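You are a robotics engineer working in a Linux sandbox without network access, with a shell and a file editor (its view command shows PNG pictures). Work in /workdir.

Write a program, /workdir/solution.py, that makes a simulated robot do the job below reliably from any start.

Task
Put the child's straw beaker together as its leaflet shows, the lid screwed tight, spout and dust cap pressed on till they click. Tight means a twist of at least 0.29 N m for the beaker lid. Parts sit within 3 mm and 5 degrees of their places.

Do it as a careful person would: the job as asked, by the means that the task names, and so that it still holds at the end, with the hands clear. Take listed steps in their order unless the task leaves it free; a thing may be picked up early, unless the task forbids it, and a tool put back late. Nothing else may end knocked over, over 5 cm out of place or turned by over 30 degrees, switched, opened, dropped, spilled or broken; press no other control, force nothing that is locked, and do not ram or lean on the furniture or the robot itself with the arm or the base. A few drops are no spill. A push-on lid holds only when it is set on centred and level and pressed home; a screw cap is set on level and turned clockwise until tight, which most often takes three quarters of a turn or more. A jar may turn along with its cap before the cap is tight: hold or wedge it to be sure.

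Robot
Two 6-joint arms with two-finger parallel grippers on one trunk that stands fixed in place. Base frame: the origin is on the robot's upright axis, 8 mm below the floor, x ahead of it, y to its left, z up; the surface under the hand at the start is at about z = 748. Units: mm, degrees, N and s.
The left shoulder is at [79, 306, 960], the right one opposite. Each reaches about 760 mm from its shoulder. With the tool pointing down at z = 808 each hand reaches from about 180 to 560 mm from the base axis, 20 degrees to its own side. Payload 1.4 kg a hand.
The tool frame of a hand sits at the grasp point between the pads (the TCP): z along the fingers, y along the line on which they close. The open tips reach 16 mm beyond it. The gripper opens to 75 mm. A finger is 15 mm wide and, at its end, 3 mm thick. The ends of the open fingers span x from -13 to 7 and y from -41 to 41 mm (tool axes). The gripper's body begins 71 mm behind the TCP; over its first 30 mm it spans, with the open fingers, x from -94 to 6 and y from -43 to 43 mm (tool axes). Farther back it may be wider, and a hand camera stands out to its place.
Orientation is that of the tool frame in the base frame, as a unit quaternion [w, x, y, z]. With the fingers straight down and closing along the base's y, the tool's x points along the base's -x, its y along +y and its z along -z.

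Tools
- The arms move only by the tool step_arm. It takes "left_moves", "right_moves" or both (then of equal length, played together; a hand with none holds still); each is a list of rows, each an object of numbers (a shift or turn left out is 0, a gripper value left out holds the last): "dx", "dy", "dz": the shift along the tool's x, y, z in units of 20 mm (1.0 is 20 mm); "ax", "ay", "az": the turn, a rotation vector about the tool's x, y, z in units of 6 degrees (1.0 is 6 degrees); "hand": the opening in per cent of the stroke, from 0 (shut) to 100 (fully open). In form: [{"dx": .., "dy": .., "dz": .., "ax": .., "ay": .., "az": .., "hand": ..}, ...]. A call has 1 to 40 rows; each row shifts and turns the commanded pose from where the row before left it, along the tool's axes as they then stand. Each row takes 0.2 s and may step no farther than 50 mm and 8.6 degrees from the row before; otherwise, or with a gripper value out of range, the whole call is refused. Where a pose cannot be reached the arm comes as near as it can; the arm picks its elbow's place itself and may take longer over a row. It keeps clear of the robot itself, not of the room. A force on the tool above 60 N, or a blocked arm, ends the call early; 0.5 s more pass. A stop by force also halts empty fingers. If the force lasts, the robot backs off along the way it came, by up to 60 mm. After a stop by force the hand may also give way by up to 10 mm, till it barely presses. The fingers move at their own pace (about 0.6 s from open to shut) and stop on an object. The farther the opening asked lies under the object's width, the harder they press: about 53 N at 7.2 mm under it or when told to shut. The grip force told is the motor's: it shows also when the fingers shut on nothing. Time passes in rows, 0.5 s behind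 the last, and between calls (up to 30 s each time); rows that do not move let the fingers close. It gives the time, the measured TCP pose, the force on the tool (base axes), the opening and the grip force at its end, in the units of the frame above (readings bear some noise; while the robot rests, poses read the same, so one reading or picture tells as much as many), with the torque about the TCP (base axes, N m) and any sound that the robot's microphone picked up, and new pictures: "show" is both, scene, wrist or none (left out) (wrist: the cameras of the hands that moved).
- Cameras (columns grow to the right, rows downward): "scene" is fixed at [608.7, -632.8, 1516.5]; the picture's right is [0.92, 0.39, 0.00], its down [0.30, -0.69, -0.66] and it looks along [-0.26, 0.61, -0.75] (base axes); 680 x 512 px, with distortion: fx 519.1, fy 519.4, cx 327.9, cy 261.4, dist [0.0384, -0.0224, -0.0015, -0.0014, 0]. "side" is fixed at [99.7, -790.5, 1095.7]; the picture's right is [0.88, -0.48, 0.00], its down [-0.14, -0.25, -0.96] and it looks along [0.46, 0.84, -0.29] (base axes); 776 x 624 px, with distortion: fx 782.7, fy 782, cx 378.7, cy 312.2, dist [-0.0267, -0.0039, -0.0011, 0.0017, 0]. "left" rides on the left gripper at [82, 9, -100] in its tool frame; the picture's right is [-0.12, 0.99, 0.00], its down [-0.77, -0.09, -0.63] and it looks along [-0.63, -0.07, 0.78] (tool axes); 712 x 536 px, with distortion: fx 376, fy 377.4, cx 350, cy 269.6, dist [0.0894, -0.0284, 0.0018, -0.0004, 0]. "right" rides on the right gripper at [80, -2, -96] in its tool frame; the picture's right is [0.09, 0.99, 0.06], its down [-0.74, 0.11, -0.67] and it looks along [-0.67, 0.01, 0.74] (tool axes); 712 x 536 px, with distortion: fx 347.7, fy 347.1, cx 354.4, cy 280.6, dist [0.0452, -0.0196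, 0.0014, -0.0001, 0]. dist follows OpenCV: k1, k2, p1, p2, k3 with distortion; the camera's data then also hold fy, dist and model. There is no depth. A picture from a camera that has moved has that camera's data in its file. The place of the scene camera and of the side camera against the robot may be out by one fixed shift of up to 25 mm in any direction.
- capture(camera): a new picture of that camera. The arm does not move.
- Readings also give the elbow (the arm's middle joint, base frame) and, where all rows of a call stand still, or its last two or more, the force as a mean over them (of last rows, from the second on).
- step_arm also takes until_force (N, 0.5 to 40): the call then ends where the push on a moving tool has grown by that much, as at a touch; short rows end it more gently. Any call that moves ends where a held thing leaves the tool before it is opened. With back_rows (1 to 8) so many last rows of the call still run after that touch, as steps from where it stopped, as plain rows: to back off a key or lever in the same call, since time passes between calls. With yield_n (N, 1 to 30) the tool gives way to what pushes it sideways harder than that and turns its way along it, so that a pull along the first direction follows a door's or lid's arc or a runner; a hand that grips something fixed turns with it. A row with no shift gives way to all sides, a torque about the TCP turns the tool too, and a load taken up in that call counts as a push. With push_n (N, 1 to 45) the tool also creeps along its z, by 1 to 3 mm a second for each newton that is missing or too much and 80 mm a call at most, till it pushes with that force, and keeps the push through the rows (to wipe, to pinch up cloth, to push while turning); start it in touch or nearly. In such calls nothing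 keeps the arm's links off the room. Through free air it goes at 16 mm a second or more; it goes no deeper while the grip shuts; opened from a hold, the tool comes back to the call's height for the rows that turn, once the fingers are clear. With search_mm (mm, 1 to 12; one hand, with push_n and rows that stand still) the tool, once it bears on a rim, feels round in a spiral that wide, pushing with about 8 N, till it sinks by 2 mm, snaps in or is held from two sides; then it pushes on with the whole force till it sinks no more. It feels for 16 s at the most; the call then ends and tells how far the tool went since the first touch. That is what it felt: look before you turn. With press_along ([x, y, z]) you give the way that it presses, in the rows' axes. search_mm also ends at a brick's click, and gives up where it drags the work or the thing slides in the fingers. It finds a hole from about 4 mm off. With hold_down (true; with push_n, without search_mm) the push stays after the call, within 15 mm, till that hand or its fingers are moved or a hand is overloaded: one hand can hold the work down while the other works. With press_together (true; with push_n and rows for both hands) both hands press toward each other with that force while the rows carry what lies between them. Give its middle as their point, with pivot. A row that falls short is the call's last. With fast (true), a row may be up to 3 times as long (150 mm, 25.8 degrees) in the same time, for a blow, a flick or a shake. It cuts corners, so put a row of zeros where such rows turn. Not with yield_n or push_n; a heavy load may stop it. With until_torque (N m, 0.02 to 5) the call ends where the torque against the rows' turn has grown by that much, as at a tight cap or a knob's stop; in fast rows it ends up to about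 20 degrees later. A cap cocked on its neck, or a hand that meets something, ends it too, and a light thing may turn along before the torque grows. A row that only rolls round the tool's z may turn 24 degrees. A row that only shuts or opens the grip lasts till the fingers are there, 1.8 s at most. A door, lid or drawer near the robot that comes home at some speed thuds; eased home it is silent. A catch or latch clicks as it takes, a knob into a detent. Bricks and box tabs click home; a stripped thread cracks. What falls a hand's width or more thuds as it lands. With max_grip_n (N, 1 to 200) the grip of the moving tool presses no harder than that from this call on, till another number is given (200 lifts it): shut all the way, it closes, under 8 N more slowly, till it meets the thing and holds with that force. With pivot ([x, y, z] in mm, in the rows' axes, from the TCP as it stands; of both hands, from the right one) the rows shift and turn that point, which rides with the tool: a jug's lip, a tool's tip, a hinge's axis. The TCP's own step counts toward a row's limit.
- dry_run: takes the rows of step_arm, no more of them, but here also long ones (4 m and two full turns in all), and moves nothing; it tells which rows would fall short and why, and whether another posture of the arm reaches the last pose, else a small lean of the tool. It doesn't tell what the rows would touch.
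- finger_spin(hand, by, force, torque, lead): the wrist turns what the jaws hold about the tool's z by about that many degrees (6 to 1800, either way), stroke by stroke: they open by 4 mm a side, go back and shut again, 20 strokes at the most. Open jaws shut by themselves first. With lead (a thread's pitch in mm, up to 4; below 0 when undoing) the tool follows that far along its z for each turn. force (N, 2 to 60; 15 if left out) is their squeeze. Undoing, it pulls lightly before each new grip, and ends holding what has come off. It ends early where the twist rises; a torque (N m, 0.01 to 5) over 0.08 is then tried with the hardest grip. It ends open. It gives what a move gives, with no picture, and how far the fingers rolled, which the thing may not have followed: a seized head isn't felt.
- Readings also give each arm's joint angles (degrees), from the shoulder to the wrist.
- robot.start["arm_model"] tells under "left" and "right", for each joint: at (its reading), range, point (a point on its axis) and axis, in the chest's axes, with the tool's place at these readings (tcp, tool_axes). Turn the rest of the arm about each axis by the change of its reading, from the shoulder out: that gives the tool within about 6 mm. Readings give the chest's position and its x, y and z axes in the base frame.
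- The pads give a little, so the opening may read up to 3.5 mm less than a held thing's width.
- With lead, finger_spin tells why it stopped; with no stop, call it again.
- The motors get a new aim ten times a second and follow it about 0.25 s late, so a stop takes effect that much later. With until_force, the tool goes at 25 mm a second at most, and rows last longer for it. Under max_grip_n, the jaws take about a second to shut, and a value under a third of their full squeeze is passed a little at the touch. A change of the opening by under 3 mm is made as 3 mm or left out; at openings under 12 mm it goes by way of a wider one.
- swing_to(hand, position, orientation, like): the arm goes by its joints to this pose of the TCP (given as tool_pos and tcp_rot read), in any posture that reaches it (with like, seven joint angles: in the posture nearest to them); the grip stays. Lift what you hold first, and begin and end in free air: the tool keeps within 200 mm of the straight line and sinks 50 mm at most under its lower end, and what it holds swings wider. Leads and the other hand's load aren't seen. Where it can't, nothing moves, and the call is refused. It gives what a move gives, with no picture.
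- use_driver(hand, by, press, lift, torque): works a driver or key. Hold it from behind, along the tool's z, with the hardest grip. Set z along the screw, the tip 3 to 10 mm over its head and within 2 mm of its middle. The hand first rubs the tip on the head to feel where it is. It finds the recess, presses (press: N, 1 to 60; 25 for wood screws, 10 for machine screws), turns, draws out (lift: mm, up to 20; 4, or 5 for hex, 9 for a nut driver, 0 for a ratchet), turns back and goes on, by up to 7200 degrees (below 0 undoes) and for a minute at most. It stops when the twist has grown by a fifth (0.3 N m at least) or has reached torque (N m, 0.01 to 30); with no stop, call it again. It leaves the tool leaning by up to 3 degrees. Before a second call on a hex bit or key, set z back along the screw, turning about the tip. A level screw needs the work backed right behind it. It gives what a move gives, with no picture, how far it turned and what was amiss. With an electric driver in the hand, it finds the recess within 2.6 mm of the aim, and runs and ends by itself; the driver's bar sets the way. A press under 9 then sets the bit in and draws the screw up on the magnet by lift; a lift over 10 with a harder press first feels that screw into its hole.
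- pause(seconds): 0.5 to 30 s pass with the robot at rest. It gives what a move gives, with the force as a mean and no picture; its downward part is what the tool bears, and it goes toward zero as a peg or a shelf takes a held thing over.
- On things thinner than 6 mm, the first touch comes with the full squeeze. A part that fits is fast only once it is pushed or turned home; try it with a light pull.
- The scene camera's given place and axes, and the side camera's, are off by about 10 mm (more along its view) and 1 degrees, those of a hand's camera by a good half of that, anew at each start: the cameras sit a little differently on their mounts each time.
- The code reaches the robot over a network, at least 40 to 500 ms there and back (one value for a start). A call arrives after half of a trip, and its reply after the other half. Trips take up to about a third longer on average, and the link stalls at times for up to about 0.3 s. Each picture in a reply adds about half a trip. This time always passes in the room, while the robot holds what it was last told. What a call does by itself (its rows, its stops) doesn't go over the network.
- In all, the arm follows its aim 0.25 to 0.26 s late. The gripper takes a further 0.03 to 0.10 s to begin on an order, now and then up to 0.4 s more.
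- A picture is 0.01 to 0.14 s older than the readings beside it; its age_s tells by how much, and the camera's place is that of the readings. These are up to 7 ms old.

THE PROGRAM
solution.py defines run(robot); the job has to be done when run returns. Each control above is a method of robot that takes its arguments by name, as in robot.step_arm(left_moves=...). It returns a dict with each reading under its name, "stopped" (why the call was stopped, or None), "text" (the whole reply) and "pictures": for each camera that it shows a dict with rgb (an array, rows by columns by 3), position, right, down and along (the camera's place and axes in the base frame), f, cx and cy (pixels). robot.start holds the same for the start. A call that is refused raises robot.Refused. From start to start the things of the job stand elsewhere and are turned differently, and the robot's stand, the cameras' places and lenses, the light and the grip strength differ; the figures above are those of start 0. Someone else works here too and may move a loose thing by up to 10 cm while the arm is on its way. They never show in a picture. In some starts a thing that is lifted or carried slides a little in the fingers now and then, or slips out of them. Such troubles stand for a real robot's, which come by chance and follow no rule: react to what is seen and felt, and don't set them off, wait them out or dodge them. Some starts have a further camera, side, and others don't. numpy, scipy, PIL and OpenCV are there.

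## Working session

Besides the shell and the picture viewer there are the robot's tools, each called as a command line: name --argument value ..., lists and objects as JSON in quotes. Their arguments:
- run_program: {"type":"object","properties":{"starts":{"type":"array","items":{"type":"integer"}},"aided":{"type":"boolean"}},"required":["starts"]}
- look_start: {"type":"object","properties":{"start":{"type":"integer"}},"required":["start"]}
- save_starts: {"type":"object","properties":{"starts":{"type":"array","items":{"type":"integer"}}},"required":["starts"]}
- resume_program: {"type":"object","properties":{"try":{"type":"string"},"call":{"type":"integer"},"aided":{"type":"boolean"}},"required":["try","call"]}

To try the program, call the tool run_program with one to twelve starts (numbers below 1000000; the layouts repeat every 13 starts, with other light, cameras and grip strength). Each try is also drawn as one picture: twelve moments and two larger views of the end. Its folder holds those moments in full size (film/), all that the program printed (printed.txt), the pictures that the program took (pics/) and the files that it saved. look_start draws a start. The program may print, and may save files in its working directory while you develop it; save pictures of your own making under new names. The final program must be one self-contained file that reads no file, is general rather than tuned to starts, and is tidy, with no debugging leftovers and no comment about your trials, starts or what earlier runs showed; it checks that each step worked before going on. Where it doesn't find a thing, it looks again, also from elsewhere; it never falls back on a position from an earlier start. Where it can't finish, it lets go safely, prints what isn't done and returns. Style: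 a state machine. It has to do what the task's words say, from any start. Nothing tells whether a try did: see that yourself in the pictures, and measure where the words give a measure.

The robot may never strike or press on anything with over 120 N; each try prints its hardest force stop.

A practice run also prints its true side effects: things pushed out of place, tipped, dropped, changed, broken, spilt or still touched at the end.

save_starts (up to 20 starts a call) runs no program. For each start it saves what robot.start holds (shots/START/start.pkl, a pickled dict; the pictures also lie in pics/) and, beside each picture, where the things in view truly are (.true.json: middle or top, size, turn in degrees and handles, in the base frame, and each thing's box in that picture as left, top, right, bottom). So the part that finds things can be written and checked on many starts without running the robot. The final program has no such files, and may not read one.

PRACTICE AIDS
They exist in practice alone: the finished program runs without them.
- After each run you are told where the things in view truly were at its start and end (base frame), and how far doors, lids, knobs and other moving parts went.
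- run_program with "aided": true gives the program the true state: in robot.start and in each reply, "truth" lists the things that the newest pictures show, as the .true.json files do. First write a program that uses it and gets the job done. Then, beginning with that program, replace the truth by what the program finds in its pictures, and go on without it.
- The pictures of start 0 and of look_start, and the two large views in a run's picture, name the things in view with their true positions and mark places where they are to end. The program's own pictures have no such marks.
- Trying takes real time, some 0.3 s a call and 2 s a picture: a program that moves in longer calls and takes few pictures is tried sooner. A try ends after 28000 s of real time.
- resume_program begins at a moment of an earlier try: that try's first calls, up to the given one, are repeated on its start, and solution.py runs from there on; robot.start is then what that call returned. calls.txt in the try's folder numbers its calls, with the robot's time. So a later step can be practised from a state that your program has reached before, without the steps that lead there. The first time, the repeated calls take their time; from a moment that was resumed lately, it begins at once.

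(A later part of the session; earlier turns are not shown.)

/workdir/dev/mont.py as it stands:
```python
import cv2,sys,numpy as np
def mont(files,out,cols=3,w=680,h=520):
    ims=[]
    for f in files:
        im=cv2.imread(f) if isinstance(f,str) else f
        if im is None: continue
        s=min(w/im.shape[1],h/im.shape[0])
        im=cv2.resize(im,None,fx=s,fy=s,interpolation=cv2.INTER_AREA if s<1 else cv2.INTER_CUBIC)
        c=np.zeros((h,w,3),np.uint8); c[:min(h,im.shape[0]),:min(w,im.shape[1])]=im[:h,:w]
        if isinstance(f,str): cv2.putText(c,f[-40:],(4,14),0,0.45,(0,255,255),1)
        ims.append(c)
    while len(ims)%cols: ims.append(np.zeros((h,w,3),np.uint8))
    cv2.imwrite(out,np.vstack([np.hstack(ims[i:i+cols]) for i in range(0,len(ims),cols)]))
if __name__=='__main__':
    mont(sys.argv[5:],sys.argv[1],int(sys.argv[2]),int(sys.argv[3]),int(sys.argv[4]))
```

```bash
cd /workdir; cat > dev/kin.py <<'E'
import numpy as np, pickle, time
from scipy.spatial.transform import Rotation as Rot
def rv(v): return Rot.from_rotvec(v).as_matrix()
def q2R(q): return Rot.from_quat([q[1],q[2],q[3],q[0]]).as_matrix()
def R2q(R):
    q=Rot.from_matrix(R).as_quat(); return [float(q[3]),float(q[0]),float(q[1]),float(q[2])]
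DOWN=np.diag([-1.,1,-1])
def tool(az,tilt,roll=0):
    return rv([0,0,np.radians(az)])@rv([0,-np.radians(tilt),0])@DOWN@rv([0,0,np.radians(roll)])
IDX=[0,1,3,4,5,6]
class Kin:
    def __init__(s,start,h):
        m=start['arm_model'][h]; C=np.array(start['chest axes']).T; c=np.array(start['chest position'])
        s.at=np.radians(np.array(m['at'])[IDX]); s.rng=np.radians(np.array(m['range'])[IDX])
        s.pt=np.array(m['point'])[IDX]@C.T+c; s.ax=np.array(m['axis'])[IDX]@C.T
        s.ax/=np.linalg.norm(s.ax,axis=1)[:,None]
        s.p0=C@np.array(m['tcp'])+c; s.R0=Rot.from_matrix(C@np.array(m['tool_axes']).T).as_matrix()
    def fk(s,q,full=False):
        R=np.eye(3);t=np.zeros(3);P=[];A=[]
        for i in range(6):
            P.append(R@s.pt[i]+t);A.append(R@s.ax[i])
            Ri=rv(s.ax[i]*(q[i]-s.at[i])); t=t+R@(s.pt[i]-Ri@s.pt[i]); R=R@Ri
        if full: return R@s.p0+t,R@s.R0,np.array(P),np.array(A)
        return R@s.p0+t,R@s.R0
    def ik(s,p,R,q=None):
        q=s.at.copy() if q is None else q.copy()
        for it in range(60):
            pp,RR,P,A=s.fk(q,True)
            e=np.r_[p-pp,200*Rot.from_matrix(R@RR.T).as_rotvec()]
            if np.linalg.norm(e)<.05: break
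            J=np.vstack([np.cross(A,pp-P).T,200*A.T])
            dq=np.linalg.solve(J.T@J+30*np.eye(6),J.T@e)
            q=np.clip(q+dq*min(1,.4/np.abs(dq).max()),s.rng[:,0],s.rng[:,1])
        return q,np.linalg.norm(e)
E
cat > dev/e1.py <<'E'
def run(robot):
    log=[('start',robot.start)]
    K={h:Kin(robot.start,h) for h in('left','right')}
    def call(n,**k):
        t=time.time()
        try: r=getattr(robot,n)(**k)
        except robot.Refused as e:
            print('refused',n,e); return None
        log.append((n,k,r)); print(n,round(time.time()-t,1),r.get('time'),r.get('stopped')); return r
    h='right'
    r=call('step_arm',right_moves=[dict(dx=0)]); print(r['text'])
    for i in range(3):
        r=call('step_arm',right_moves=[dict(dx=0)]); print(r['right_tool_pos'])
    for i in range(10):
        r=call('step_arm',right_moves=[dict(dx=-.05)]); print(r['right_tool_pos'],r['right_ft_force'],r['right_joint angles'])
    for i in range(10):
        r=call('step_arm',right_moves=[dict(dy=.05)]); print(r['right_tool_pos'],r['right_ft_force'],r['right_joint angles'])
    for i in range(10):
        r=call('step_arm',right_moves=[dict(dy=-.05)]); print(r['right_tool_pos'],r['right_ft_force'],r['right_joint angles'])
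    for i in range(10):
        r=call('step_arm',right_moves=[dict(dz=-.05)]); print(r['right_tool_pos'],r['right_ft_force'],r['right_joint angles'])
    r=call('dry_run',right_moves=[dict(dx=-20)]); print(r)
    for w in (100,66,33,0,100):
        r=call('step_arm',right_moves=[dict(hand=w)]*3,left_moves=[dict(hand=w)]*3,show='wrist')
    print(r['text'])
    rng=np.random.default_rng(0)
    for h,sg in(('left',1),('right',-1)):
        n=0
        while n<20:
            p=np.array([rng.uniform(300,560),sg*rng.uniform(0,420),rng.uniform(930,1050)])
            az=np.degrees(np.arctan2(p[1]-sg*300,p[0]-60))
            R=tool(az+rng.uniform(-40,40),rng.uniform(-25,35),rng.uniform(-30,30))
            q,e=K[h].ik(p,R)
            if e>1: continue
            r=call('swing_to',hand=h,position=p.tolist(),orientation=R2q(R))
            if r is None: continue
            if n==0: print(r['text'])
            print(np.round(np.array(r[h+'_tool_pos'])-p,1),np.round(np.array(r[h+'_joint angles'])[IDX]-np.degrees(q),1),r[h+'_ft_force'])
            r=call('capture',camera=h); n+=1
            if n==1: print(r['text'],r.keys())
        call('swing_to',hand=h,position=[300,sg*400,1000],orientation=R2q(DOWN))
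    pickle.dump(log,open('log.pkl','wb'))
E
cat dev/kin.py dev/e1.py > solution.py
```

```text
(no output)
```

run_program --starts '[0,7]' --aided true

```text
start 0: the program ran to its end; ended at 157 s after 132 calls; force stops 0; side effects: none; picture: runs/003_start0/film.png
truly, at the start (base frame, mm): straw beaker body middle [475.0, -127.0, 796.0], turned 126.0 degrees; handle ring middle [657.0, 189.0, 780.0], turned -46.0 degrees; fruit strainer middle [485.0, 274.0, 781.0], turned -95.0 degrees; sealing ring middle [471.0, 101.0, 769.0], turned 69.0 degrees; straw middle [499.0, -405.0, 812.0], turned -123.0 degrees; beaker lid middle [545.0, -368.0, 772.0], turned 174.0 degrees; spout middle [363.0, -318.0, 768.0], turned -29.0 degrees; dust cap middle [276.0, -328.0, 772.0], turned 77.0 degrees; straw board middle [436.0, -343.0, 772.0], turned -100.0 degrees; drying board middle [534.0, 155.0, 782.0], turned -95.0 degrees
truly, at the end (base frame, mm): straw beaker body middle [475.0, -127.0, 796.0], turned 126.0 degrees; handle ring middle [657.0, 189.0, 780.0], turned -46.0 degrees; fruit strainer middle [485.0, 274.0, 781.0], turned -95.0 degrees; sealing ring middle [471.0, 101.0, 769.0], turned 69.0 degrees; straw middle [499.0, -405.0, 812.0], turned -123.0 degrees; beaker lid middle [545.0, -368.0, 772.0], turned 174.0 degrees; spout middle [363.0, -318.0, 768.0], turned -29.0 degrees; dust cap middle [276.0, -328.0, 772.0], turned 77.0 degrees; straw board middle [436.0, -343.0, 772.0], turned -100.0 degrees; drying board middle [534.0, 155.0, 782.0], turned -95.0 degrees
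 angles: [-7.8, 46.6, 0.0, 49.4, 83.3, 90.4, -33.2]
right_elbow: [270.0, -329.0, 1141.1]
chest position: [-0.0, 0.0, 959.9]
chest axes: [[1.0, 0.0, 0.0], [0.0, 1.0, 0.0], [0.0, 0.0, 1.0]]
[10.3  0.6 -2.9] [ 0.1 -0.4  0.9 -3.2 -0.4  0.4] [-5.7, 0.9, -2.1]
capture 0.9 None None
taken dict_keys(['stopped', 'text', 'taken', 'truth', 'pictures'])
swing_to 0.7 113.0 None
[-0.3 -0.2 -5. ] [-0.1  0.7 -0.3  0.4 -0.4 -0.5] [1.1, 0.0, 0.4]
capture 0.8 None None
swing_to 0.6 115.2 None
[ 4.2  2.6 -0.7] [ 0.1  0.6 -0.6 -0.3 -0.7 -0.5] [2.5, 0.6, 1.8]
capture 0.7 None None
swing_to 0.7 117.1 None
[ 7.9  1.9 -0.5] [-0.1 -0.7  0.9 -2.7  0.1 -0.2] [-2.8, -0.2, -1.8]
capture 0.9 None None
swing_to 0.8 119.4 None
[ 0.8 -1.7 -4.5] [ 0.   1.4 -1.2  0.9  0.3 -0.7] [1.8, -1.1, 0.9]
capture 0.8 None None
swing_to 0.7 121.6 None
[ 5.2 -1.1 -2.1] [-0.3  0.9 -0.7 -0.5  0.   0.4] [1.7, -0.5, -0.2]
capture 0.8 None None
swing_to 0.9 124.1 None
[11.1  1.4  5.7] [-0.1 -1.2  1.  -3.2 -0.4 -0.2] [-5.8, -1.8, -1.8]
capture 0.9 None None
swing_to 0.7 126.2 None
[-0.3  0.3  1.2] [-0.2  0.7 -1.4  1.1 -0.5 -0.3] [4.1, 1.5, 2.4]
capture 0.8 None None
swing_to 0.9 128.9 None
[-0.1 -0.3 -0.7] [ 0.2  0.8 -0.7  0.8  0.6  0.3] [1.7, 0.1, 1.0]
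capture 0.9 None None
swing_to 0.9 131.3 None
[-0.1  2.7  1.4] [ 0.3 -1.1  1.2 -0.9 -0.3 -0.3] [-1.9, 1.0, -0.8]
capture 1.0 None None
swing_to 0.9 133.8 None
[ 1.5  0.  -1.7] [-0.4  0.7 -0.6  0.4 -0.5  0.3] [2.9, 2.0, 0.8]
capture 0.8 None None
swing_to 0.8 136.0 None
[-0.2 -1.   1.9] [ 0.  -0.5  0.4 -0.4  0.3 -0.6] [-3.8, 1.3, -1.3]
capture 0.8 None None
swing_to 0.7 138.2 None
[-0.9 -2.9  1.4] [-0.2 -0.6  0.7 -0.6  0.5  0.5] [-2.5, 0.7, -1.8]
capture 0.8 None None
swing_to 0.8 140.5 None
[ 0.7 -1.5 -2.6] [-0.4  0.8 -0.3  0.5 -0.2 -0.2] [1.5, -0.6, 1.3]
capture 0.9 None None
swing_to 0.9 143.0 None
[ 3.2  2.7 -4.4] [ 0.2 -0.8  2.2 -2.6 -0.5 -0.5] [-6.3, 1.4, -4.1]
capture 0.7 None None
swing_to 0.8 145.6 None
[1.5 0.1 1. ] [-0.1  0.9 -1.1  0.8 -0.2 -0.3] [0.5, 0.1, 1.3]
capture 0.8 None None
swing_to 0.8 147.9 None
[ 1.9 -1.9  1.4] [-0.1 -0.7  1.2 -1.5  0.5  0.5] [-4.6, -0.8, -2.4]
capture 0.7 None None
swing_to 0.8 150.2 None
[ 4.4  1.9 -2.3] [ 0.3  0.7 -0.4 -0.6 -0.4 -0.8] [3.4, -0.7, 1.3]
capture 0.7 None None
swing_to 0.6 152.2 None
[ 1.9 -2.9  0.2] [-0.5  0.7 -0.9  0.6  0.1 -0.4] [2.6, -0.1, 0.9]
capture 0.7 None None
swing_to 0.7 154.3 None
[-1.5  0.5  1.1] [ 0.3 -0.9  1.  -0.7  0.2 -0.6] [-3.2, -0.1, -1.6]
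capture 0.9 None None
swing_to 0.7 156.4 None

start 7: the program ran to its end; ended at 123 s after 132 calls; force stops 0; side effects: none; picture: runs/003_start7/film.png
truly, at the start (base frame, mm): straw beaker body middle [471.0, 115.0, 791.0], turned -128.0 degrees; handle ring middle [525.0, 363.0, 767.0], turned -177.0 degrees; fruit strainer middle [446.0, 455.0, 776.0], turned 40.0 degrees; sealing ring middle [376.0, 287.0, 764.0], turned -136.0 degrees; straw middle [565.0, -189.0, 807.0], turned 160.0 degrees; beaker lid middle [591.0, -44.0, 767.0], turned -160.0 degrees; spout middle [516.0, -143.0, 763.0], turned -50.0 degrees; dust cap middle [491.0, -251.0, 775.0], turned 176.0 degrees; drying board middle [439.0, 342.0, 777.0], turned -94.0 degrees; straw board middle [489.0, -135.0, 767.0], turned -90.0 degrees
truly, at the end (base frame, mm): straw beaker body middle [471.0, 115.0, 791.0], turned -128.0 degrees; handle ring middle [525.0, 363.0, 767.0], turned -177.0 degrees; fruit strainer middle [446.0, 455.0, 776.0], turned 40.0 degrees; sealing ring middle [376.0, 287.0, 764.0], turned -136.0 degrees; straw middle [565.0, -189.0, 807.0], turned 160.0 degrees; beaker lid middle [591.0, -44.0, 767.0], turned -160.0 degrees; spout middle [516.0, -143.0, 763.0], turned -50.0 degrees; dust cap middle [491.0, -251.0, 775.0], turned 176.0 degrees; drying board middle [439.0, 342.0, 777.0], turned -94.0 degrees; straw board middle [489.0, -135.0, 767.0], turned -90.0 degrees
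oint angles: [-8.1, 46.1, 0.0, 49.4, 85.8, 90.5, -33.2]
right_elbow: [268.1, -329.8, 1143.1]
chest position: [-0.2, 0.1, 960.0]
chest axes: [[1.0, 0.0001, 0.0], [-0.0001, 1.0, 0.0], [0.0, 0.0, 1.0]]
[-0.5 -0.4  2.5] [-0.2 -1.   1.1 -0.7 -0.3  0.4] [-5.7, 0.0, -2.1]
capture 0.6 None None
taken dict_keys(['stopped', 'text', 'taken', 'truth', 'pictures'])
swing_to 0.5 89.6 None
[ 0.8 -1.2 -3.3] [-0.3  0.8 -0.8  0.6 -0.7 -0.3] [4.6, 0.2, 2.2]
capture 0.7 None None
swing_to 0.5 91.1 None
[5.2 2.7 0.5] [ 0.3  0.5 -0.8 -0.5 -0.4 -0.4] [2.0, -0.6, 1.7]
capture 0.6 None None
swing_to 0.5 92.6 None
[ 0.9 -1.5  0.4] [-0.1 -0.7  0.7 -0.7  0.3 -0.2] [-3.6, -1.7, -1.6]
capture 0.7 None None
swing_to 0.6 94.3 None
[ 1.2 -2.4 -2.4] [ 0.   0.4 -0.2 -0.   0.7 -0.2] [2.9, -1.0, 2.0]
capture 0.6 None None
swing_to 0.5 95.9 None
[ 5.6 -1.4 -1.3] [-0.3  0.6 -0.6 -0.6  0.1  0.8] [1.8, 0.5, 0.1]
capture 0.8 None None
swing_to 0.8 97.9 None
[-1.4  3.1  0.5] [ 0.2 -0.6  1.1 -0.3 -0.5 -0.5] [-5.2, -0.1, -0.9]
capture 0.7 None None
swing_to 0.6 99.5 None
[2.  0.1 4.5] [-0.1 -0.  -1.   0.2 -0.3 -0.3] [2.6, 1.1, 3.2]
capture 0.6 None None
swing_to 0.8 101.5 None
[ 0.1  1.  -0.4] [ 0.3  0.6 -0.6  0.8  0.5  0.5] [1.6, 0.7, 1.0]
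capture 0.8 None None
swing_to 0.8 103.5 None
[-0.7  2.6  0.4] [ 0.2 -1.1  1.4 -0.9 -0.4 -0.5] [-2.7, 1.7, -2.9]
capture 0.7 None None
swing_to 0.7 105.3 None
[ 2.1 -0.3 -2.2] [-0.5  0.7 -0.6  0.3 -0.6  0.5] [2.9, 0.8, -0.3]
capture 0.7 None None
swing_to 0.7 107.1 None
[-0.6 -0.1  1.3] [ 0.2 -0.5  0.5 -0.2  0.4 -0.5] [-4.9, 1.0, -2.2]
capture 0.8 None None
swing_to 0.7 108.8 None
[-1.  -3.3  1.1] [-0.2 -0.3  0.2  0.   0.7  0.6] [-4.9, 0.9, -3.3]
capture 0.7 None None
swing_to 0.7 110.6 None
[ 1.4 -0.9 -0.9] [-0.2  0.8 -0.7  0.6 -0.1 -0.1] [1.0, 0.3, 2.3]
capture 0.9 None None
swing_to 0.8 112.7 None
[-0.2  3.2  2.3] [ 0.3 -0.8  0.7 -0.3 -0.7 -0.6] [-5.3, 1.3, -2.0]
capture 0.8 None None
swing_to 0.9 114.7 None
[ 0.5 -0.5 -1.1] [-0.3  0.7 -0.6  0.7 -0.5 -0.2] [2.4, -1.2, 0.9]
capture 0.8 None None
swing_to 0.8 116.6 None
[-1.6 -4.   1.8] [-0.3 -1.   1.3 -0.6  0.4  0.5] [-4.5, -0.8, -1.8]
capture 0.8 None None
swing_to 0.7 118.3 None
[ 4.9  2.7 -2.5] [ 0.5  0.7 -0.4 -0.6 -0.  -0.1] [3.3, -0.7, 0.3]
capture 0.8 None None
swing_to 0.6 119.8 None
[ 1.6 -2.6 -1.1] [-0.3  0.7 -0.6  0.4  0.1 -0.4] [2.2, 0.0, 1.9]
capture 0.8 None None
swing_to 0.6 121.4 None
[-1.5  0.9  0.9] [ 0.4 -0.9  1.1 -0.7  0.6 -0.4] [-3.8, -0.6, -2.4]
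capture 0.7 None None
swing_to 0.6 123.0 None
```

```bash
cd /workdir; ls runs/003_start0 runs/003_start0/pics | head -30; du -sh runs/003_start0; df -h . | tail -1; grep -v "^step_arm" runs/003_start0/printed.txt | head -72 | cut -c1-600; head -5 runs/003_start0/calls.txt
```

```text
runs/003_start0:
calls.txt
film
film.png
log.pkl
pics
printed.txt
solution.py

runs/003_start0/pics:
000_left.json
000_left.png
000_right.json
000_right.png
000_scene.json
000_scene.png
000_side.json
000_side.png
055_left.json
055_left.png
055_right.json
055_right.png
056_left.json
056_left.png
056_right.json
056_right.png
057_left.json
057_left.png
057_right.json
057_right.png
90M	runs/003_start0
/dev/vda        252G  1.7G   80G   3% /
time: 1.0
left_tool_pos: [303.5, 397.4, 998.6]
left_tcp_rot: [0.002, -0.003, 1.0, 0.006]
left_ft_force: [0.0, 0.2, 0.2]
left_mean force: [-0.19, -0.15, 0.33]
left_moment: [-0.02, 0.02, 0.0]
left_width: 74.9
left_grip_force: 0.1
left_joint angles: [-18.4, 6.7, 0.0, 93.3, 79.7, 90.6, -18.2]
left_elbow: [107.9, 316.0, 1222.2]
right_tool_pos: [312.2, -278.2, 998.1]
right_tcp_rot: [0.004, -0.001, 1.0, 0.005]
right_ft_force: [0.0, -0.4, -0.1]
right_mean force: [-0.18, -0.24, -0.23]
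right_moment: [0.0, 0.02, -0.01]
right_width: 74.9
right_grip_force: 0.0
right_joint angles: [3.9, 5.0, 0.0, 95.2, 79.3, 89.5, 3.8]
right_elbow: [103.0, -296.8, 1223.1]
right joints allow a turn about the tool's z of: [120.0, -130.0]
chest position: [-0.0, 0.0, 959.9]
chest axes: [[1.0, 0.0, 0.0], [0.0, 1.0, 0.0], [0.0, 0.0, 1.0]]
[312.2, -278.2, 998.1]
[312.2, -278.2, 998.1]
[312.2, -278.2, 998.1]
[312.1, -278.1, 998.0] [-0.6, -0.7, 0.0] [3.9, 5.0, 0.0, 95.2, 79.3, 89.5, 3.8]
[312.2, -278.4, 997.9] [-1.5, 0.3, -1.5] [3.9, 5.0, 0.0, 95.2, 79.3, 89.5, 3.8]
[313.0, -278.2, 997.7] [-1.4, 0.2, -0.2] [3.9, 5.2, 0.0, 95.1, 79.3, 89.5, 3.8]
[314.0, -278.6, 997.3] [-2.2, -0.5, -0.4] [3.8, 5.4, 0.0, 94.9, 79.2, 89.5, 3.8]
[314.8, -278.3, 997.2] [-1.7, 0.0, -0.2] [3.9, 5.6, 0.0, 94.7, 79.2, 89.5, 3.8]
[316.0, -278.6, 997.2] [-1.4, 0.4, -0.8] [3.8, 5.9, 0.0, 94.4, 79.2, 89.5, 3.8]
[317.6, -278.2, 997.3] [-3.3, -0.8, -2.7] [3.8, 6.1, 0.0, 94.1, 79.3, 89.5, 3.8]
[317.9, -278.3, 996.8] [-2.4, -0.2, -1.1] [3.8, 6.2, 0.0, 94.1, 79.2, 89.5, 3.8]
[319.3, -277.9, 997.6] [-2.4, -0.3, -0.9] [3.8, 6.5, 0.0, 93.7, 79.2, 89.5, 3.8]
[320.0, -278.1, 997.4] [-1.2, 0.0, -0.3] [3.8, 6.6, 0.0, 93.5, 79.2, 89.5, 3.8]
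[320.9, -277.8, 997.2] [-2.8, -0.6, -0.8] [3.9, 6.8, 0.0, 93.3, 79.2, 89.5, 3.8]
[321.1, -277.0, 997.1] [-1.0, -0.4, -0.4] [4.0, 6.8, 0.0, 93.3, 79.2, 89.5, 3.9]
[321.1, -276.8, 997.2] [-0.5, -0.4, 0.2] [4.1, 6.8, 0.0, 93.3, 79.2, 89.5, 3.9]
[321.0, -275.5, 997.1] [-1.8, -0.2, -0.2] [4.4, 6.8, 0.0, 93.3, 79.2, 89.5, 4.1]
[320.9, -274.4, 997.3] [-2.1, -1.5, -1.4] [4.6, 6.9, 0.0, 93.3, 79.2, 89.5, 4.3]
[320.8, -273.2, 997.3] [-2.1, -0.1, -1.1] [4.8, 6.9, 0.0, 93.3, 79.2, 89.5, 4.6]
[321.0, -272.5, 997.9] [-1.6, -1.3, -0.5] [4.9, 6.9, 0.0, 93.1, 79.3, 89.4, 4.6]
[321.3, -271.2, 997.8] [-0.9, -0.1, -0.3] [5.1, 6.9, 0.0, 93.1, 79.3, 89.4, 5.0]
[321.3, -270.2, 997.8] [-1.5, -0.9, -0.8] [5.3, 6.9, 0.0, 93.1, 79.3, 89.4, 5.1]
[321.1, -269.0, 997.8] [-0.8, -0.4, -0.5] [5.5, 6.9, 0.0, 93.1, 79.2, 89.4, 5.3]
[321.1, -269.2, 997.7] [-1.9, -0.1, -1.4] [5.5, 6.9, 0.0, 93.1, 79.3, 89.4, 5.3]
[321.2, -269.4, 997.6] [-0.2, -0.4, -0.9] [5.4, 6.9, 0.0, 93.1, 79.2, 89.4, 5.3]
[321.0, -270.7, 997.9] [-1.2, -0.1, 0.2] [5.2, 6.9, 0.0, 93.1, 79.2, 89.4, 5.2]
[321.0, -271.2, 997.9] [-1.4, 1.3, -0.4] [5.1, 6.9, 0.0, 93.1, 79.2, 89.4, 5.1]
[321.1, -271.7, 997.9] [-0.9, -0.2, -0.6] [5.0, 6.9, 0.0, 93.1, 79.2, 89.5, 5.0]
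[321.3, -272.7, 997.6] [-1.9, 0.2, -0.2] [4.8, 6.9, 0.0, 93.1, 79.2, 89.5, 4.8]
[321.3, -273.6, 997.8] [-1.9, 0.2, -0.8] [4.6, 6.9, 0.0, 93.1, 79.2, 89.5, 4.7]
[321.6, -274.7, 997.9] [0.1, 0.0, 0.8] [4.4, 6.9, 0.0, 93.1, 79.3, 89.5, 4.4]
[321.7, -276.0, 997.9] [-1.1, 0.2, -0.6] [4.2, 6.9, 0.0, 93.1, 79.3, 89.5, 4.2]
[321.7, -276.5, 997.8] [-0.7, 0.1, -1.6] [4.1, 6.9, 0.0, 93.1, 79.3, 89.5, 4.1]
[321.4, -277.3, 998.1] [-1.4, 0.7, -1.6] [4.0, 6.9, 0.0, 93.0, 79.4, 89.5, 4.0]
[321.1, -277.2, 998.2] [-0.5, -0.2, -0.8] [4.0, 6.9, 0.0, 93.0, 79.4, 89.5, 4.0]
[320.9, -277.2, 999.1] [-0.7, -0.5, -1.6] [4.0, 6.9, 0.0, 92.8, 79.7, 89.5, 4.0]
[321.3, -277.6, 1001.5] [-3.3, 0.7, -1.8] [3.9, 6.9, 0.0, 92.3, 80.1, 89.5, 3.9]
[321.0, -277.6, 1001.6] [-1.7, 0.1, -0.4] [3.9, 6.9, 0.0, 92.3, 80.2, 89.5, 3.9]
[320.6, -277.8, 1003.1] [-2.2, 0.2, -1.3] [3.9, 6.9, 0.0, 91.9, 80.6, 89.5, 3.9]
[320.5, -277.7, 1004.1] [-2.4, -0.3, -1.5] [3.9, 6.9, 0.0, 91.7, 80.8, 89.5, 3.9]
[321.3, -277.5, 1005.1] [-0.8, 0.1, -0.6] [3.9, 6.9, 0.0, 91.4, 81.0, 89.5, 3.9]
[321.0, -277.7, 1006.5] [-0.8, 0.5, -0.4] [3.9, 6.9, 0.0, 91.1, 81.3, 89.5, 3.9]
[321.1, -277.7, 1006.5] [-0.9, 0.1, -0.8] [3.9, 6.9, 0.0, 91.1, 81.3, 89.5, 3.9]
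dry_run 0.2 None None
{'stopped': None, 'text': 'right hand would fall short: row 1 (row 1: joint 4 at its end (1 is at the shoulder); short by 318.0 mm and 0.0 degrees; no clear posture reaches the last pose from here)', 'right hand would fall short': 'row 1 (row 1: joint 4 at its end (1 is at the shoulder); short by 318.0 mm and 0.0 degrees; no clear posture reaches the last pose from here)', 'truth': [{'name': 'straw beaker body', 'centre': [475.0, -127.0, 796.0], 'size': [56.0, 56.0, 95.0], 'yaw': 126.0, 'tilt': 0, 'foot_top_z': [748.0, 844.0]}, {'name': 'handle ring', 'centre': [657.0, 189.0, 780.0], 'size': [
time: 61.6
left_tool_pos: [303.5, 397.2, 998.6]
left_tcp_rot: [0.002, -0.002, 1.0, 0.006]
left_ft_force: [0.3, 0.2, -0.3]
left_mean force: [0.02, 0.35, 0.06]
1 1.0 s step_arm
2 2.1 s step_arm
3 3.3 s step_arm
4 4.5 s step_arm
5 5.6 s step_arm
```

```bash
cd /workdir; python3 dev/mont.py v/a.jpg 4 500 376 $(ls runs/003_start7/pics/*_left.png | sed -n 2,17p); python3 dev/mont.py v/b.jpg 2 1000 752 runs/003_start0/pics/05{5,7}_{left,right}.png
```

```text
(no output)
```

View /workdir/v/a.jpg

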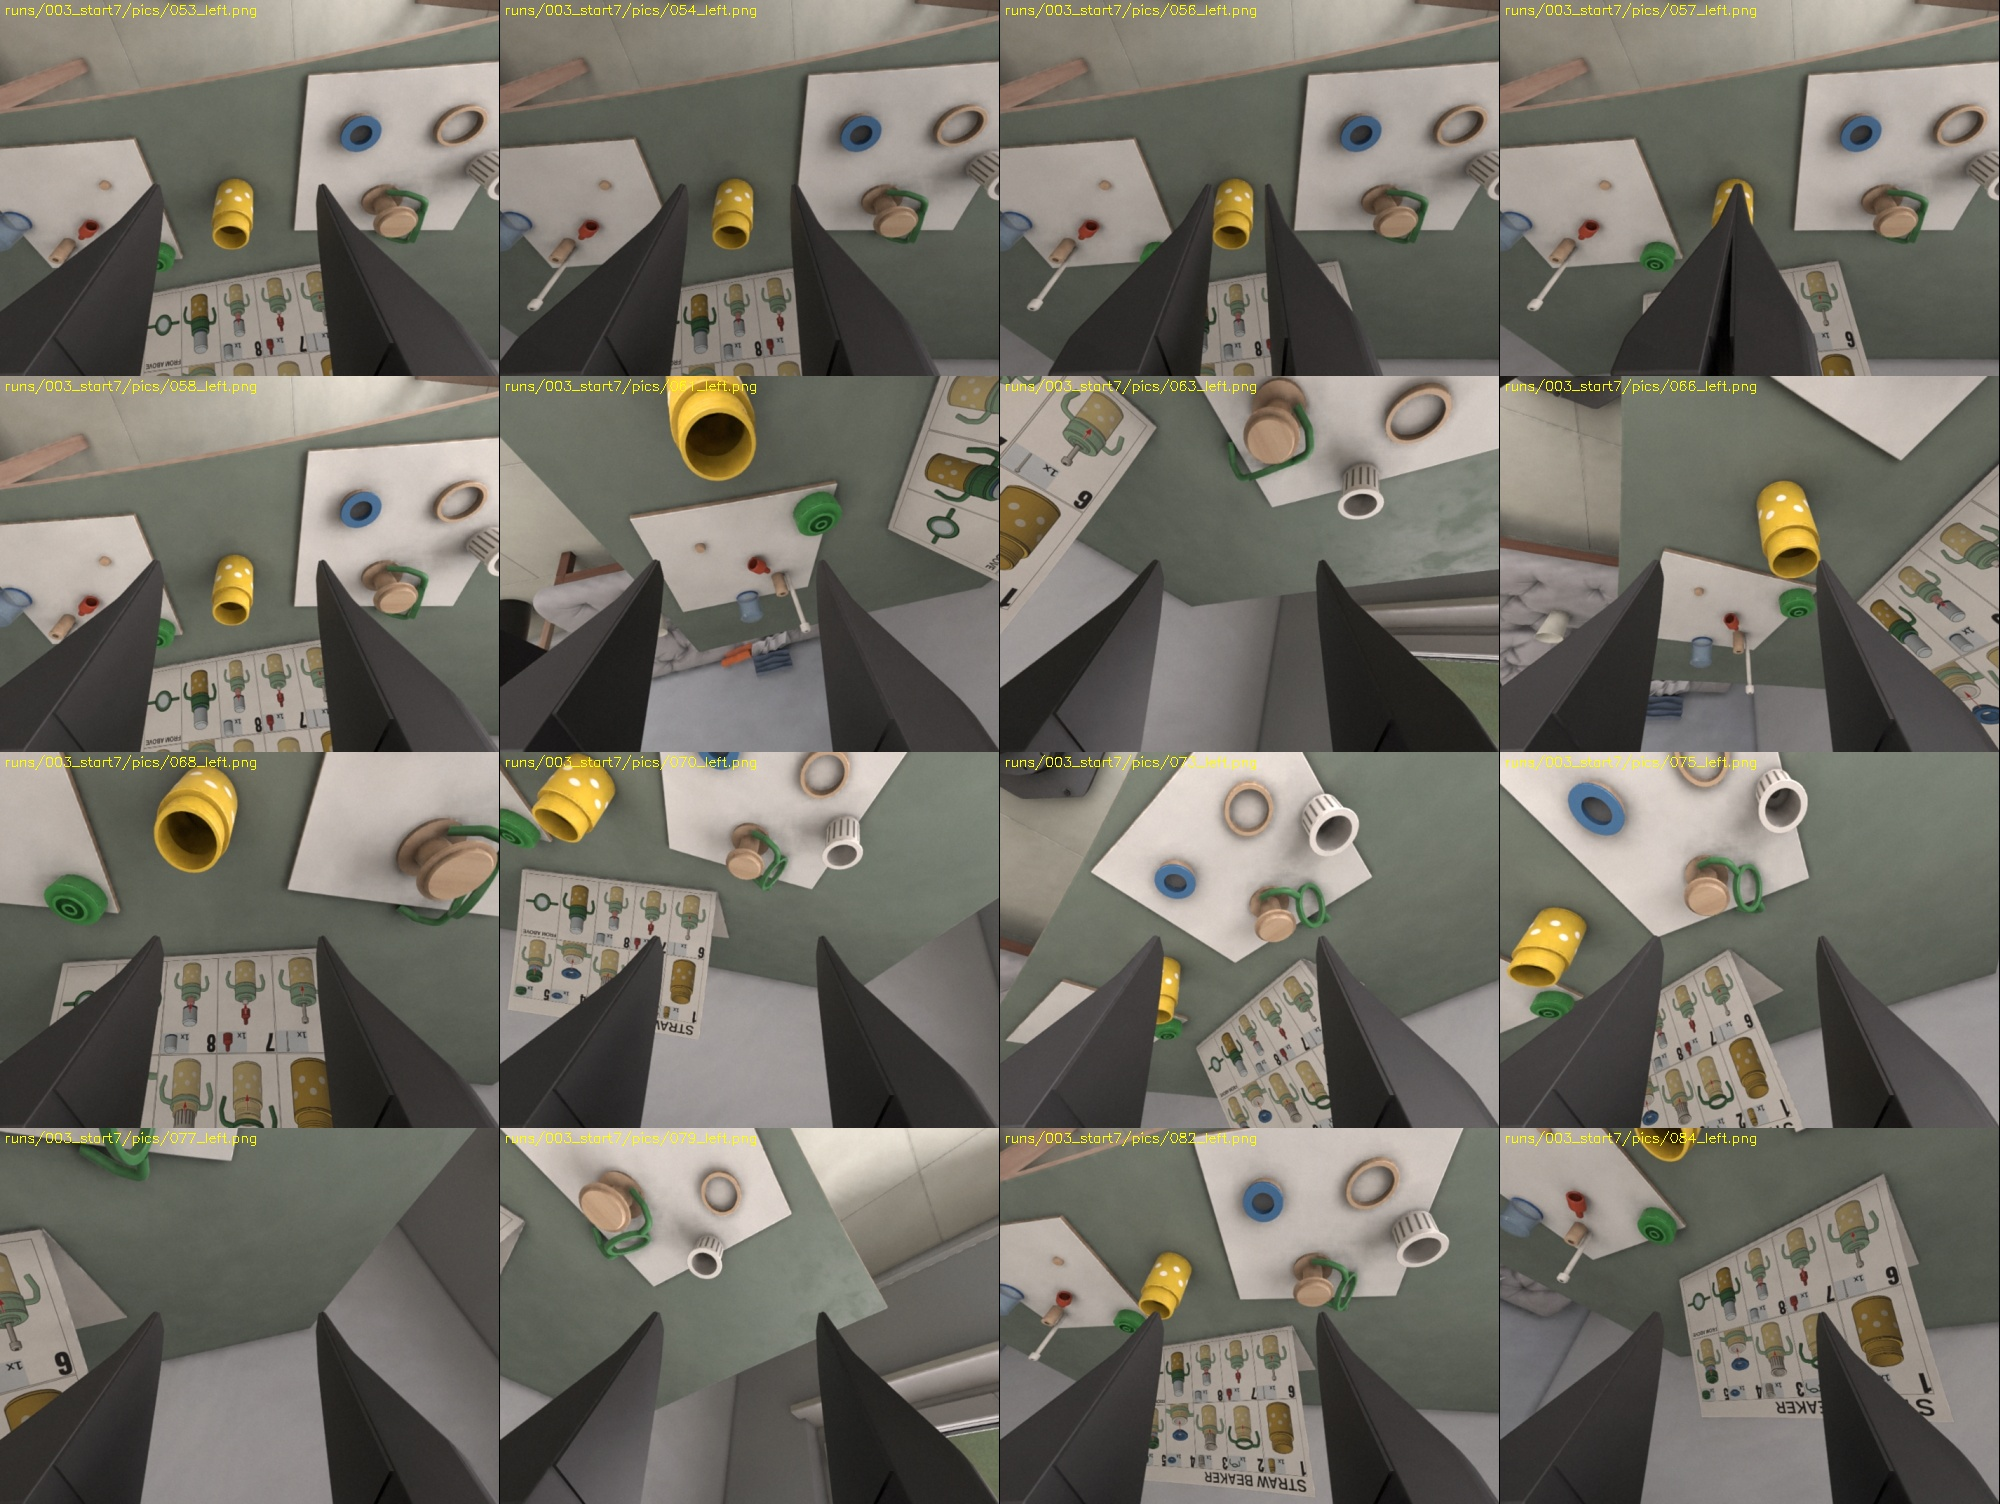

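View /workdir/v/b.jpg

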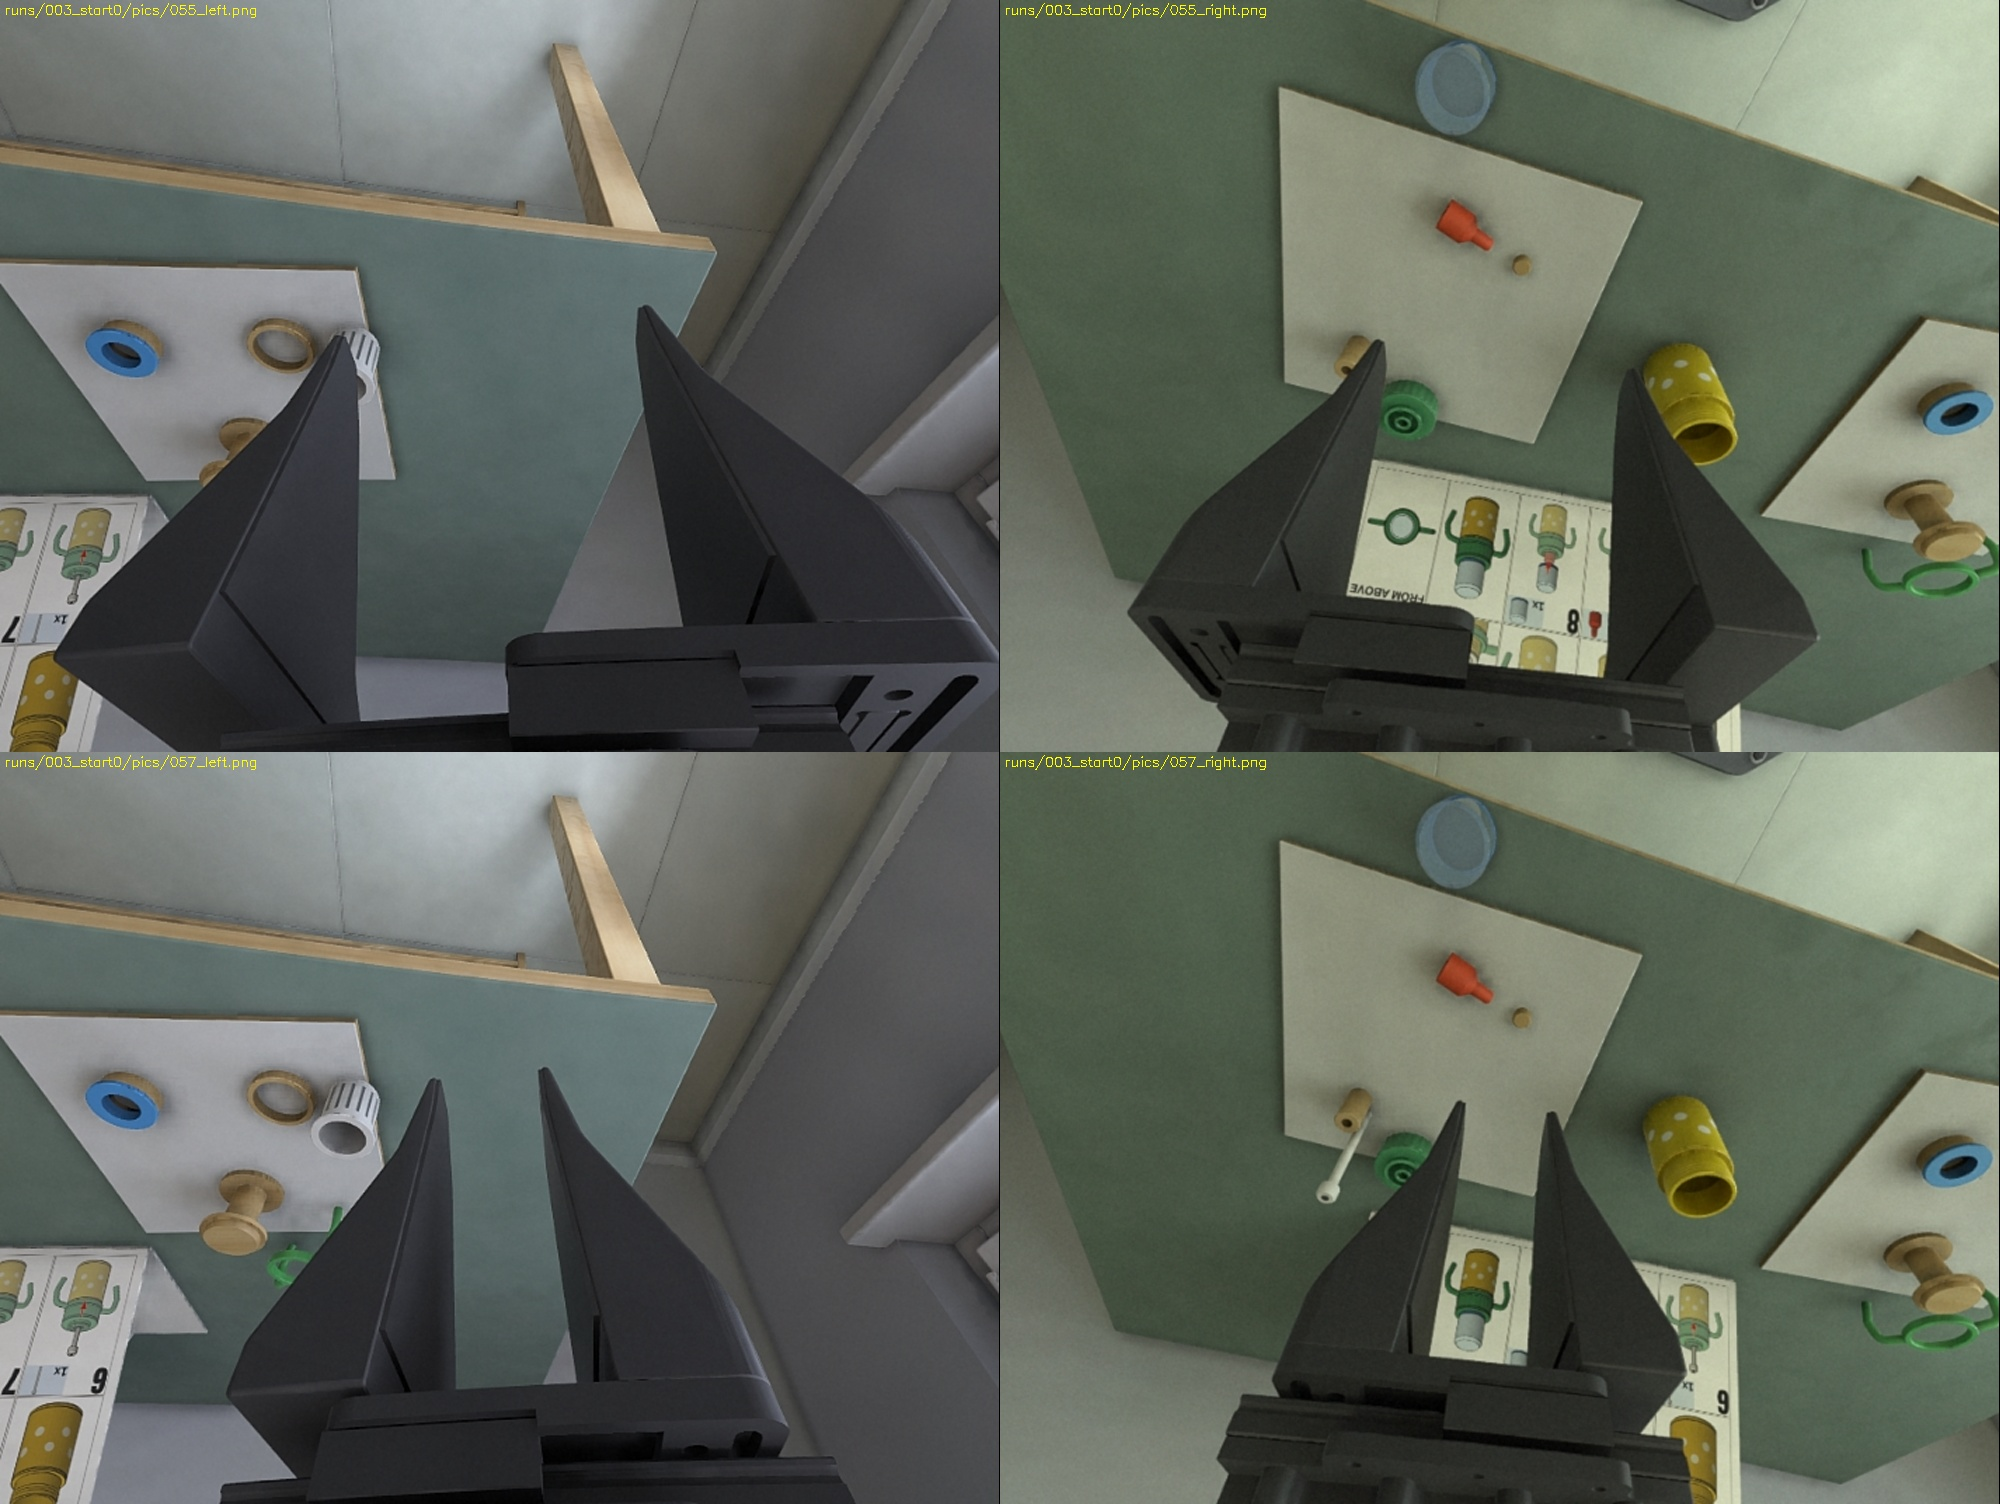

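```bash
cd /workdir; cat > dev/a1.py <<'E'
import sys; sys.path.insert(0,'dev')
from kin import *
np.set_printoptions(precision=2,suppress=True,linewidth=200)
for s in (0,7):
  log=pickle.load(open(f'runs/003_start{s}/log.pkl','rb'))
  st=log[0][1]
  for h in('left','right'):
    K=Kin(st,h)
    p,R,P,A=K.fk(np.radians([0,0,90,90,90,0]),True)
    print(h,p,R.round(3).tolist(),'\n',P.round(1).tolist(),A.round(3).tolist())
    E=[];D=[];T=[]
    for e in log[1:]:
        if e[0]=='swing_to' and e[1]['hand']==h:
            r=e[2];q=np.radians(np.array(r[h+'_joint angles'])[IDX])
            p,R,P,A=K.fk(q,True)
            E.append(np.r_[p-r[h+'_tool_pos'],np.degrees(Rot.from_matrix(R@q2R(r[h+'_tcp_rot']).T).as_rotvec())])
            qc,_=K.ik(np.array(e[1]['position']),q2R(e[1]['orientation']),q)
            if qc[3]>np.radians(83): print('j4',np.degrees(qc[3]),np.degrees(q[3]));continue
            J=np.vstack([np.cross(A,p-P).T/1000,A.T])
            T.append(J.T@np.r_[r[h+'_ft_force'],r[h+'_moment']]);D.append(q-qc)
    E=np.array(E);D=np.array(D);T=np.array(T)
    print('fk err',E.mean(0),E.std(0))
    print('K',(T*D).sum(0)/(D*D).sum(0),'corr',[round(np.corrcoef(T[:,i],D[:,i])[0,1],2) for i in range(6)],'fric',np.abs(T).mean(0))
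E
python3 dev/a1.py
```

```text
left [ 281.    299.98 1043.57] [[-1.0, 0.0, 0.0], [0.0, 1.0, 0.0], [-0.0, 0.0, -1.0]] 
 [[60.0, 300.0, 919.0], [80.0, 300.0, 959.9], [80.0, 300.0, 1223.9], [325.0, 300.0, 1283.9], [364.5, 300.0, 1209.9], [325.1, 300.0, 1174.6]] [[0.0, 0.0, -1.0], [0.0, 1.0, 0.0], [0.0, 1.0, -0.0], [0.0, 1.0, -0.0], [1.0, -0.0, 0.0], [-0.0, -0.0, 1.0]]
j4 86.69836621505421 86.3
fk err [ 0.06 -0.05 -0.1   0.   -0.01 -0.  ] [0.19 0.25 0.28 0.05 0.05 0.07]
K [ 16.28 -29.41  67.21 -11.44   0.46   6.81] corr [np.float64(0.3), np.float64(-0.76), np.float64(0.79), np.float64(-0.04), np.float64(0.03), np.float64(0.63)] fric [0.23 0.44 0.89 0.67 0.09 0.07]
right [ 280.95 -300.04 1043.58] [[-1.0, -0.0, -0.0], [-0.0, 1.0, 0.0], [0.0, 0.0, -1.0]] 
 [[60.0, -300.0, 919.0], [80.0, -300.0, 959.9], [80.0, -300.0, 1223.9], [324.9, -299.9, 1283.9], [364.5, -300.0, 1209.9], [324.9, -300.0, 1174.6]] [[0.0, 0.0, 1.0], [-0.0, 1.0, 0.0], [-0.0, 1.0, 0.0], [-0.0, 1.0, 0.0], [-1.0, -0.0, 0.0], [-0.0, 0.0, -1.0]]
j4 86.46049550520519 83.3
j4 87.76487690465895 85.1
j4 85.77163017409576 82.60000000000001
j4 85.32152201323697 84.4
j4 85.77703125424246 83.2
fk err [-0.07 -0.05 -0.09 -0.01  0.01  0.01] [0.14 0.26 0.2  0.05 0.07 0.05]
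K [  6.77 -26.4   60.91 -37.88   2.38   4.32] corr [np.float64(0.2), np.float64(-0.8), np.float64(0.9), np.float64(-0.66), np.float64(0.2), np.float64(0.6)] fric [0.22 0.4  0.91 0.66 0.08 0.05]
left [ 280.85  299.97 1043.74] [[-1.0, 0.0, -0.0], [0.0, 1.0, -0.0], [0.0, -0.0, -1.0]] 
 [[59.9, 300.1, 919.1], [80.0, 300.0, 960.0], [80.0, 300.0, 1224.0], [324.9, 299.9, 1284.0], [364.3, 300.0, 1210.0], [324.9, 300.0, 1174.7]] [[0.0, 0.0, -1.0], [0.0, 1.0, 0.0], [0.0, 1.0, 0.0], [0.0, 1.0, 0.0], [1.0, -0.0, -0.0], [0.0, 0.0, 1.0]]
j4 86.66254578542211 86.2
fk err [-0.19 -0.12 -0.04 -0.01  0.02 -0.03] [0.22 0.28 0.25 0.06 0.07 0.05]
K [ 33.82 -26.5   59.78  -2.78  -2.46   4.24] corr [np.float64(0.68), np.float64(-0.69), np.float64(0.81), np.float64(-0.02), np.float64(-0.24), np.float64(0.42)] fric [0.22 0.43 0.91 0.67 0.07 0.06]
right [ 280.72 -299.93 1043.71] [[-1.0, 0.0, -0.0], [0.0, 1.0, 0.0], [0.0, 0.0, -1.0]] 
 [[59.7, -299.9, 919.1], [79.7, -299.9, 960.0], [79.7, -299.8, 1224.0], [324.6, -300.0, 1283.9], [364.2, -300.0, 1210.0], [324.7, -300.0, 1174.7]] [[0.0, 0.0, 1.0], [0.0, 1.0, 0.0], [0.0, 1.0, -0.0], [0.0, 1.0, -0.0], [-1.0, 0.0, 0.0], [-0.0, 0.0, -1.0]]
j4 86.50738266006458 85.8
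j4 87.76621983487848 87.10000000000001
j4 85.96536528992677 85.6
j4 85.33048429404077 84.4
j4 85.81532621201235 85.5
fk err [-0.37  0.03  0.03  0.    0.03 -0.02] [0.21 0.28 0.26 0.04 0.06 0.06]
K [ -0.12 -37.05  79.06 -35.31  -2.66   8.59] corr [np.float64(0.03), np.float64(-0.66), np.float64(0.85), np.float64(-0.38), np.float64(-0.21), np.float64(0.71)] fric [0.18 0.54 1.07 0.76 0.08 0.06]
```

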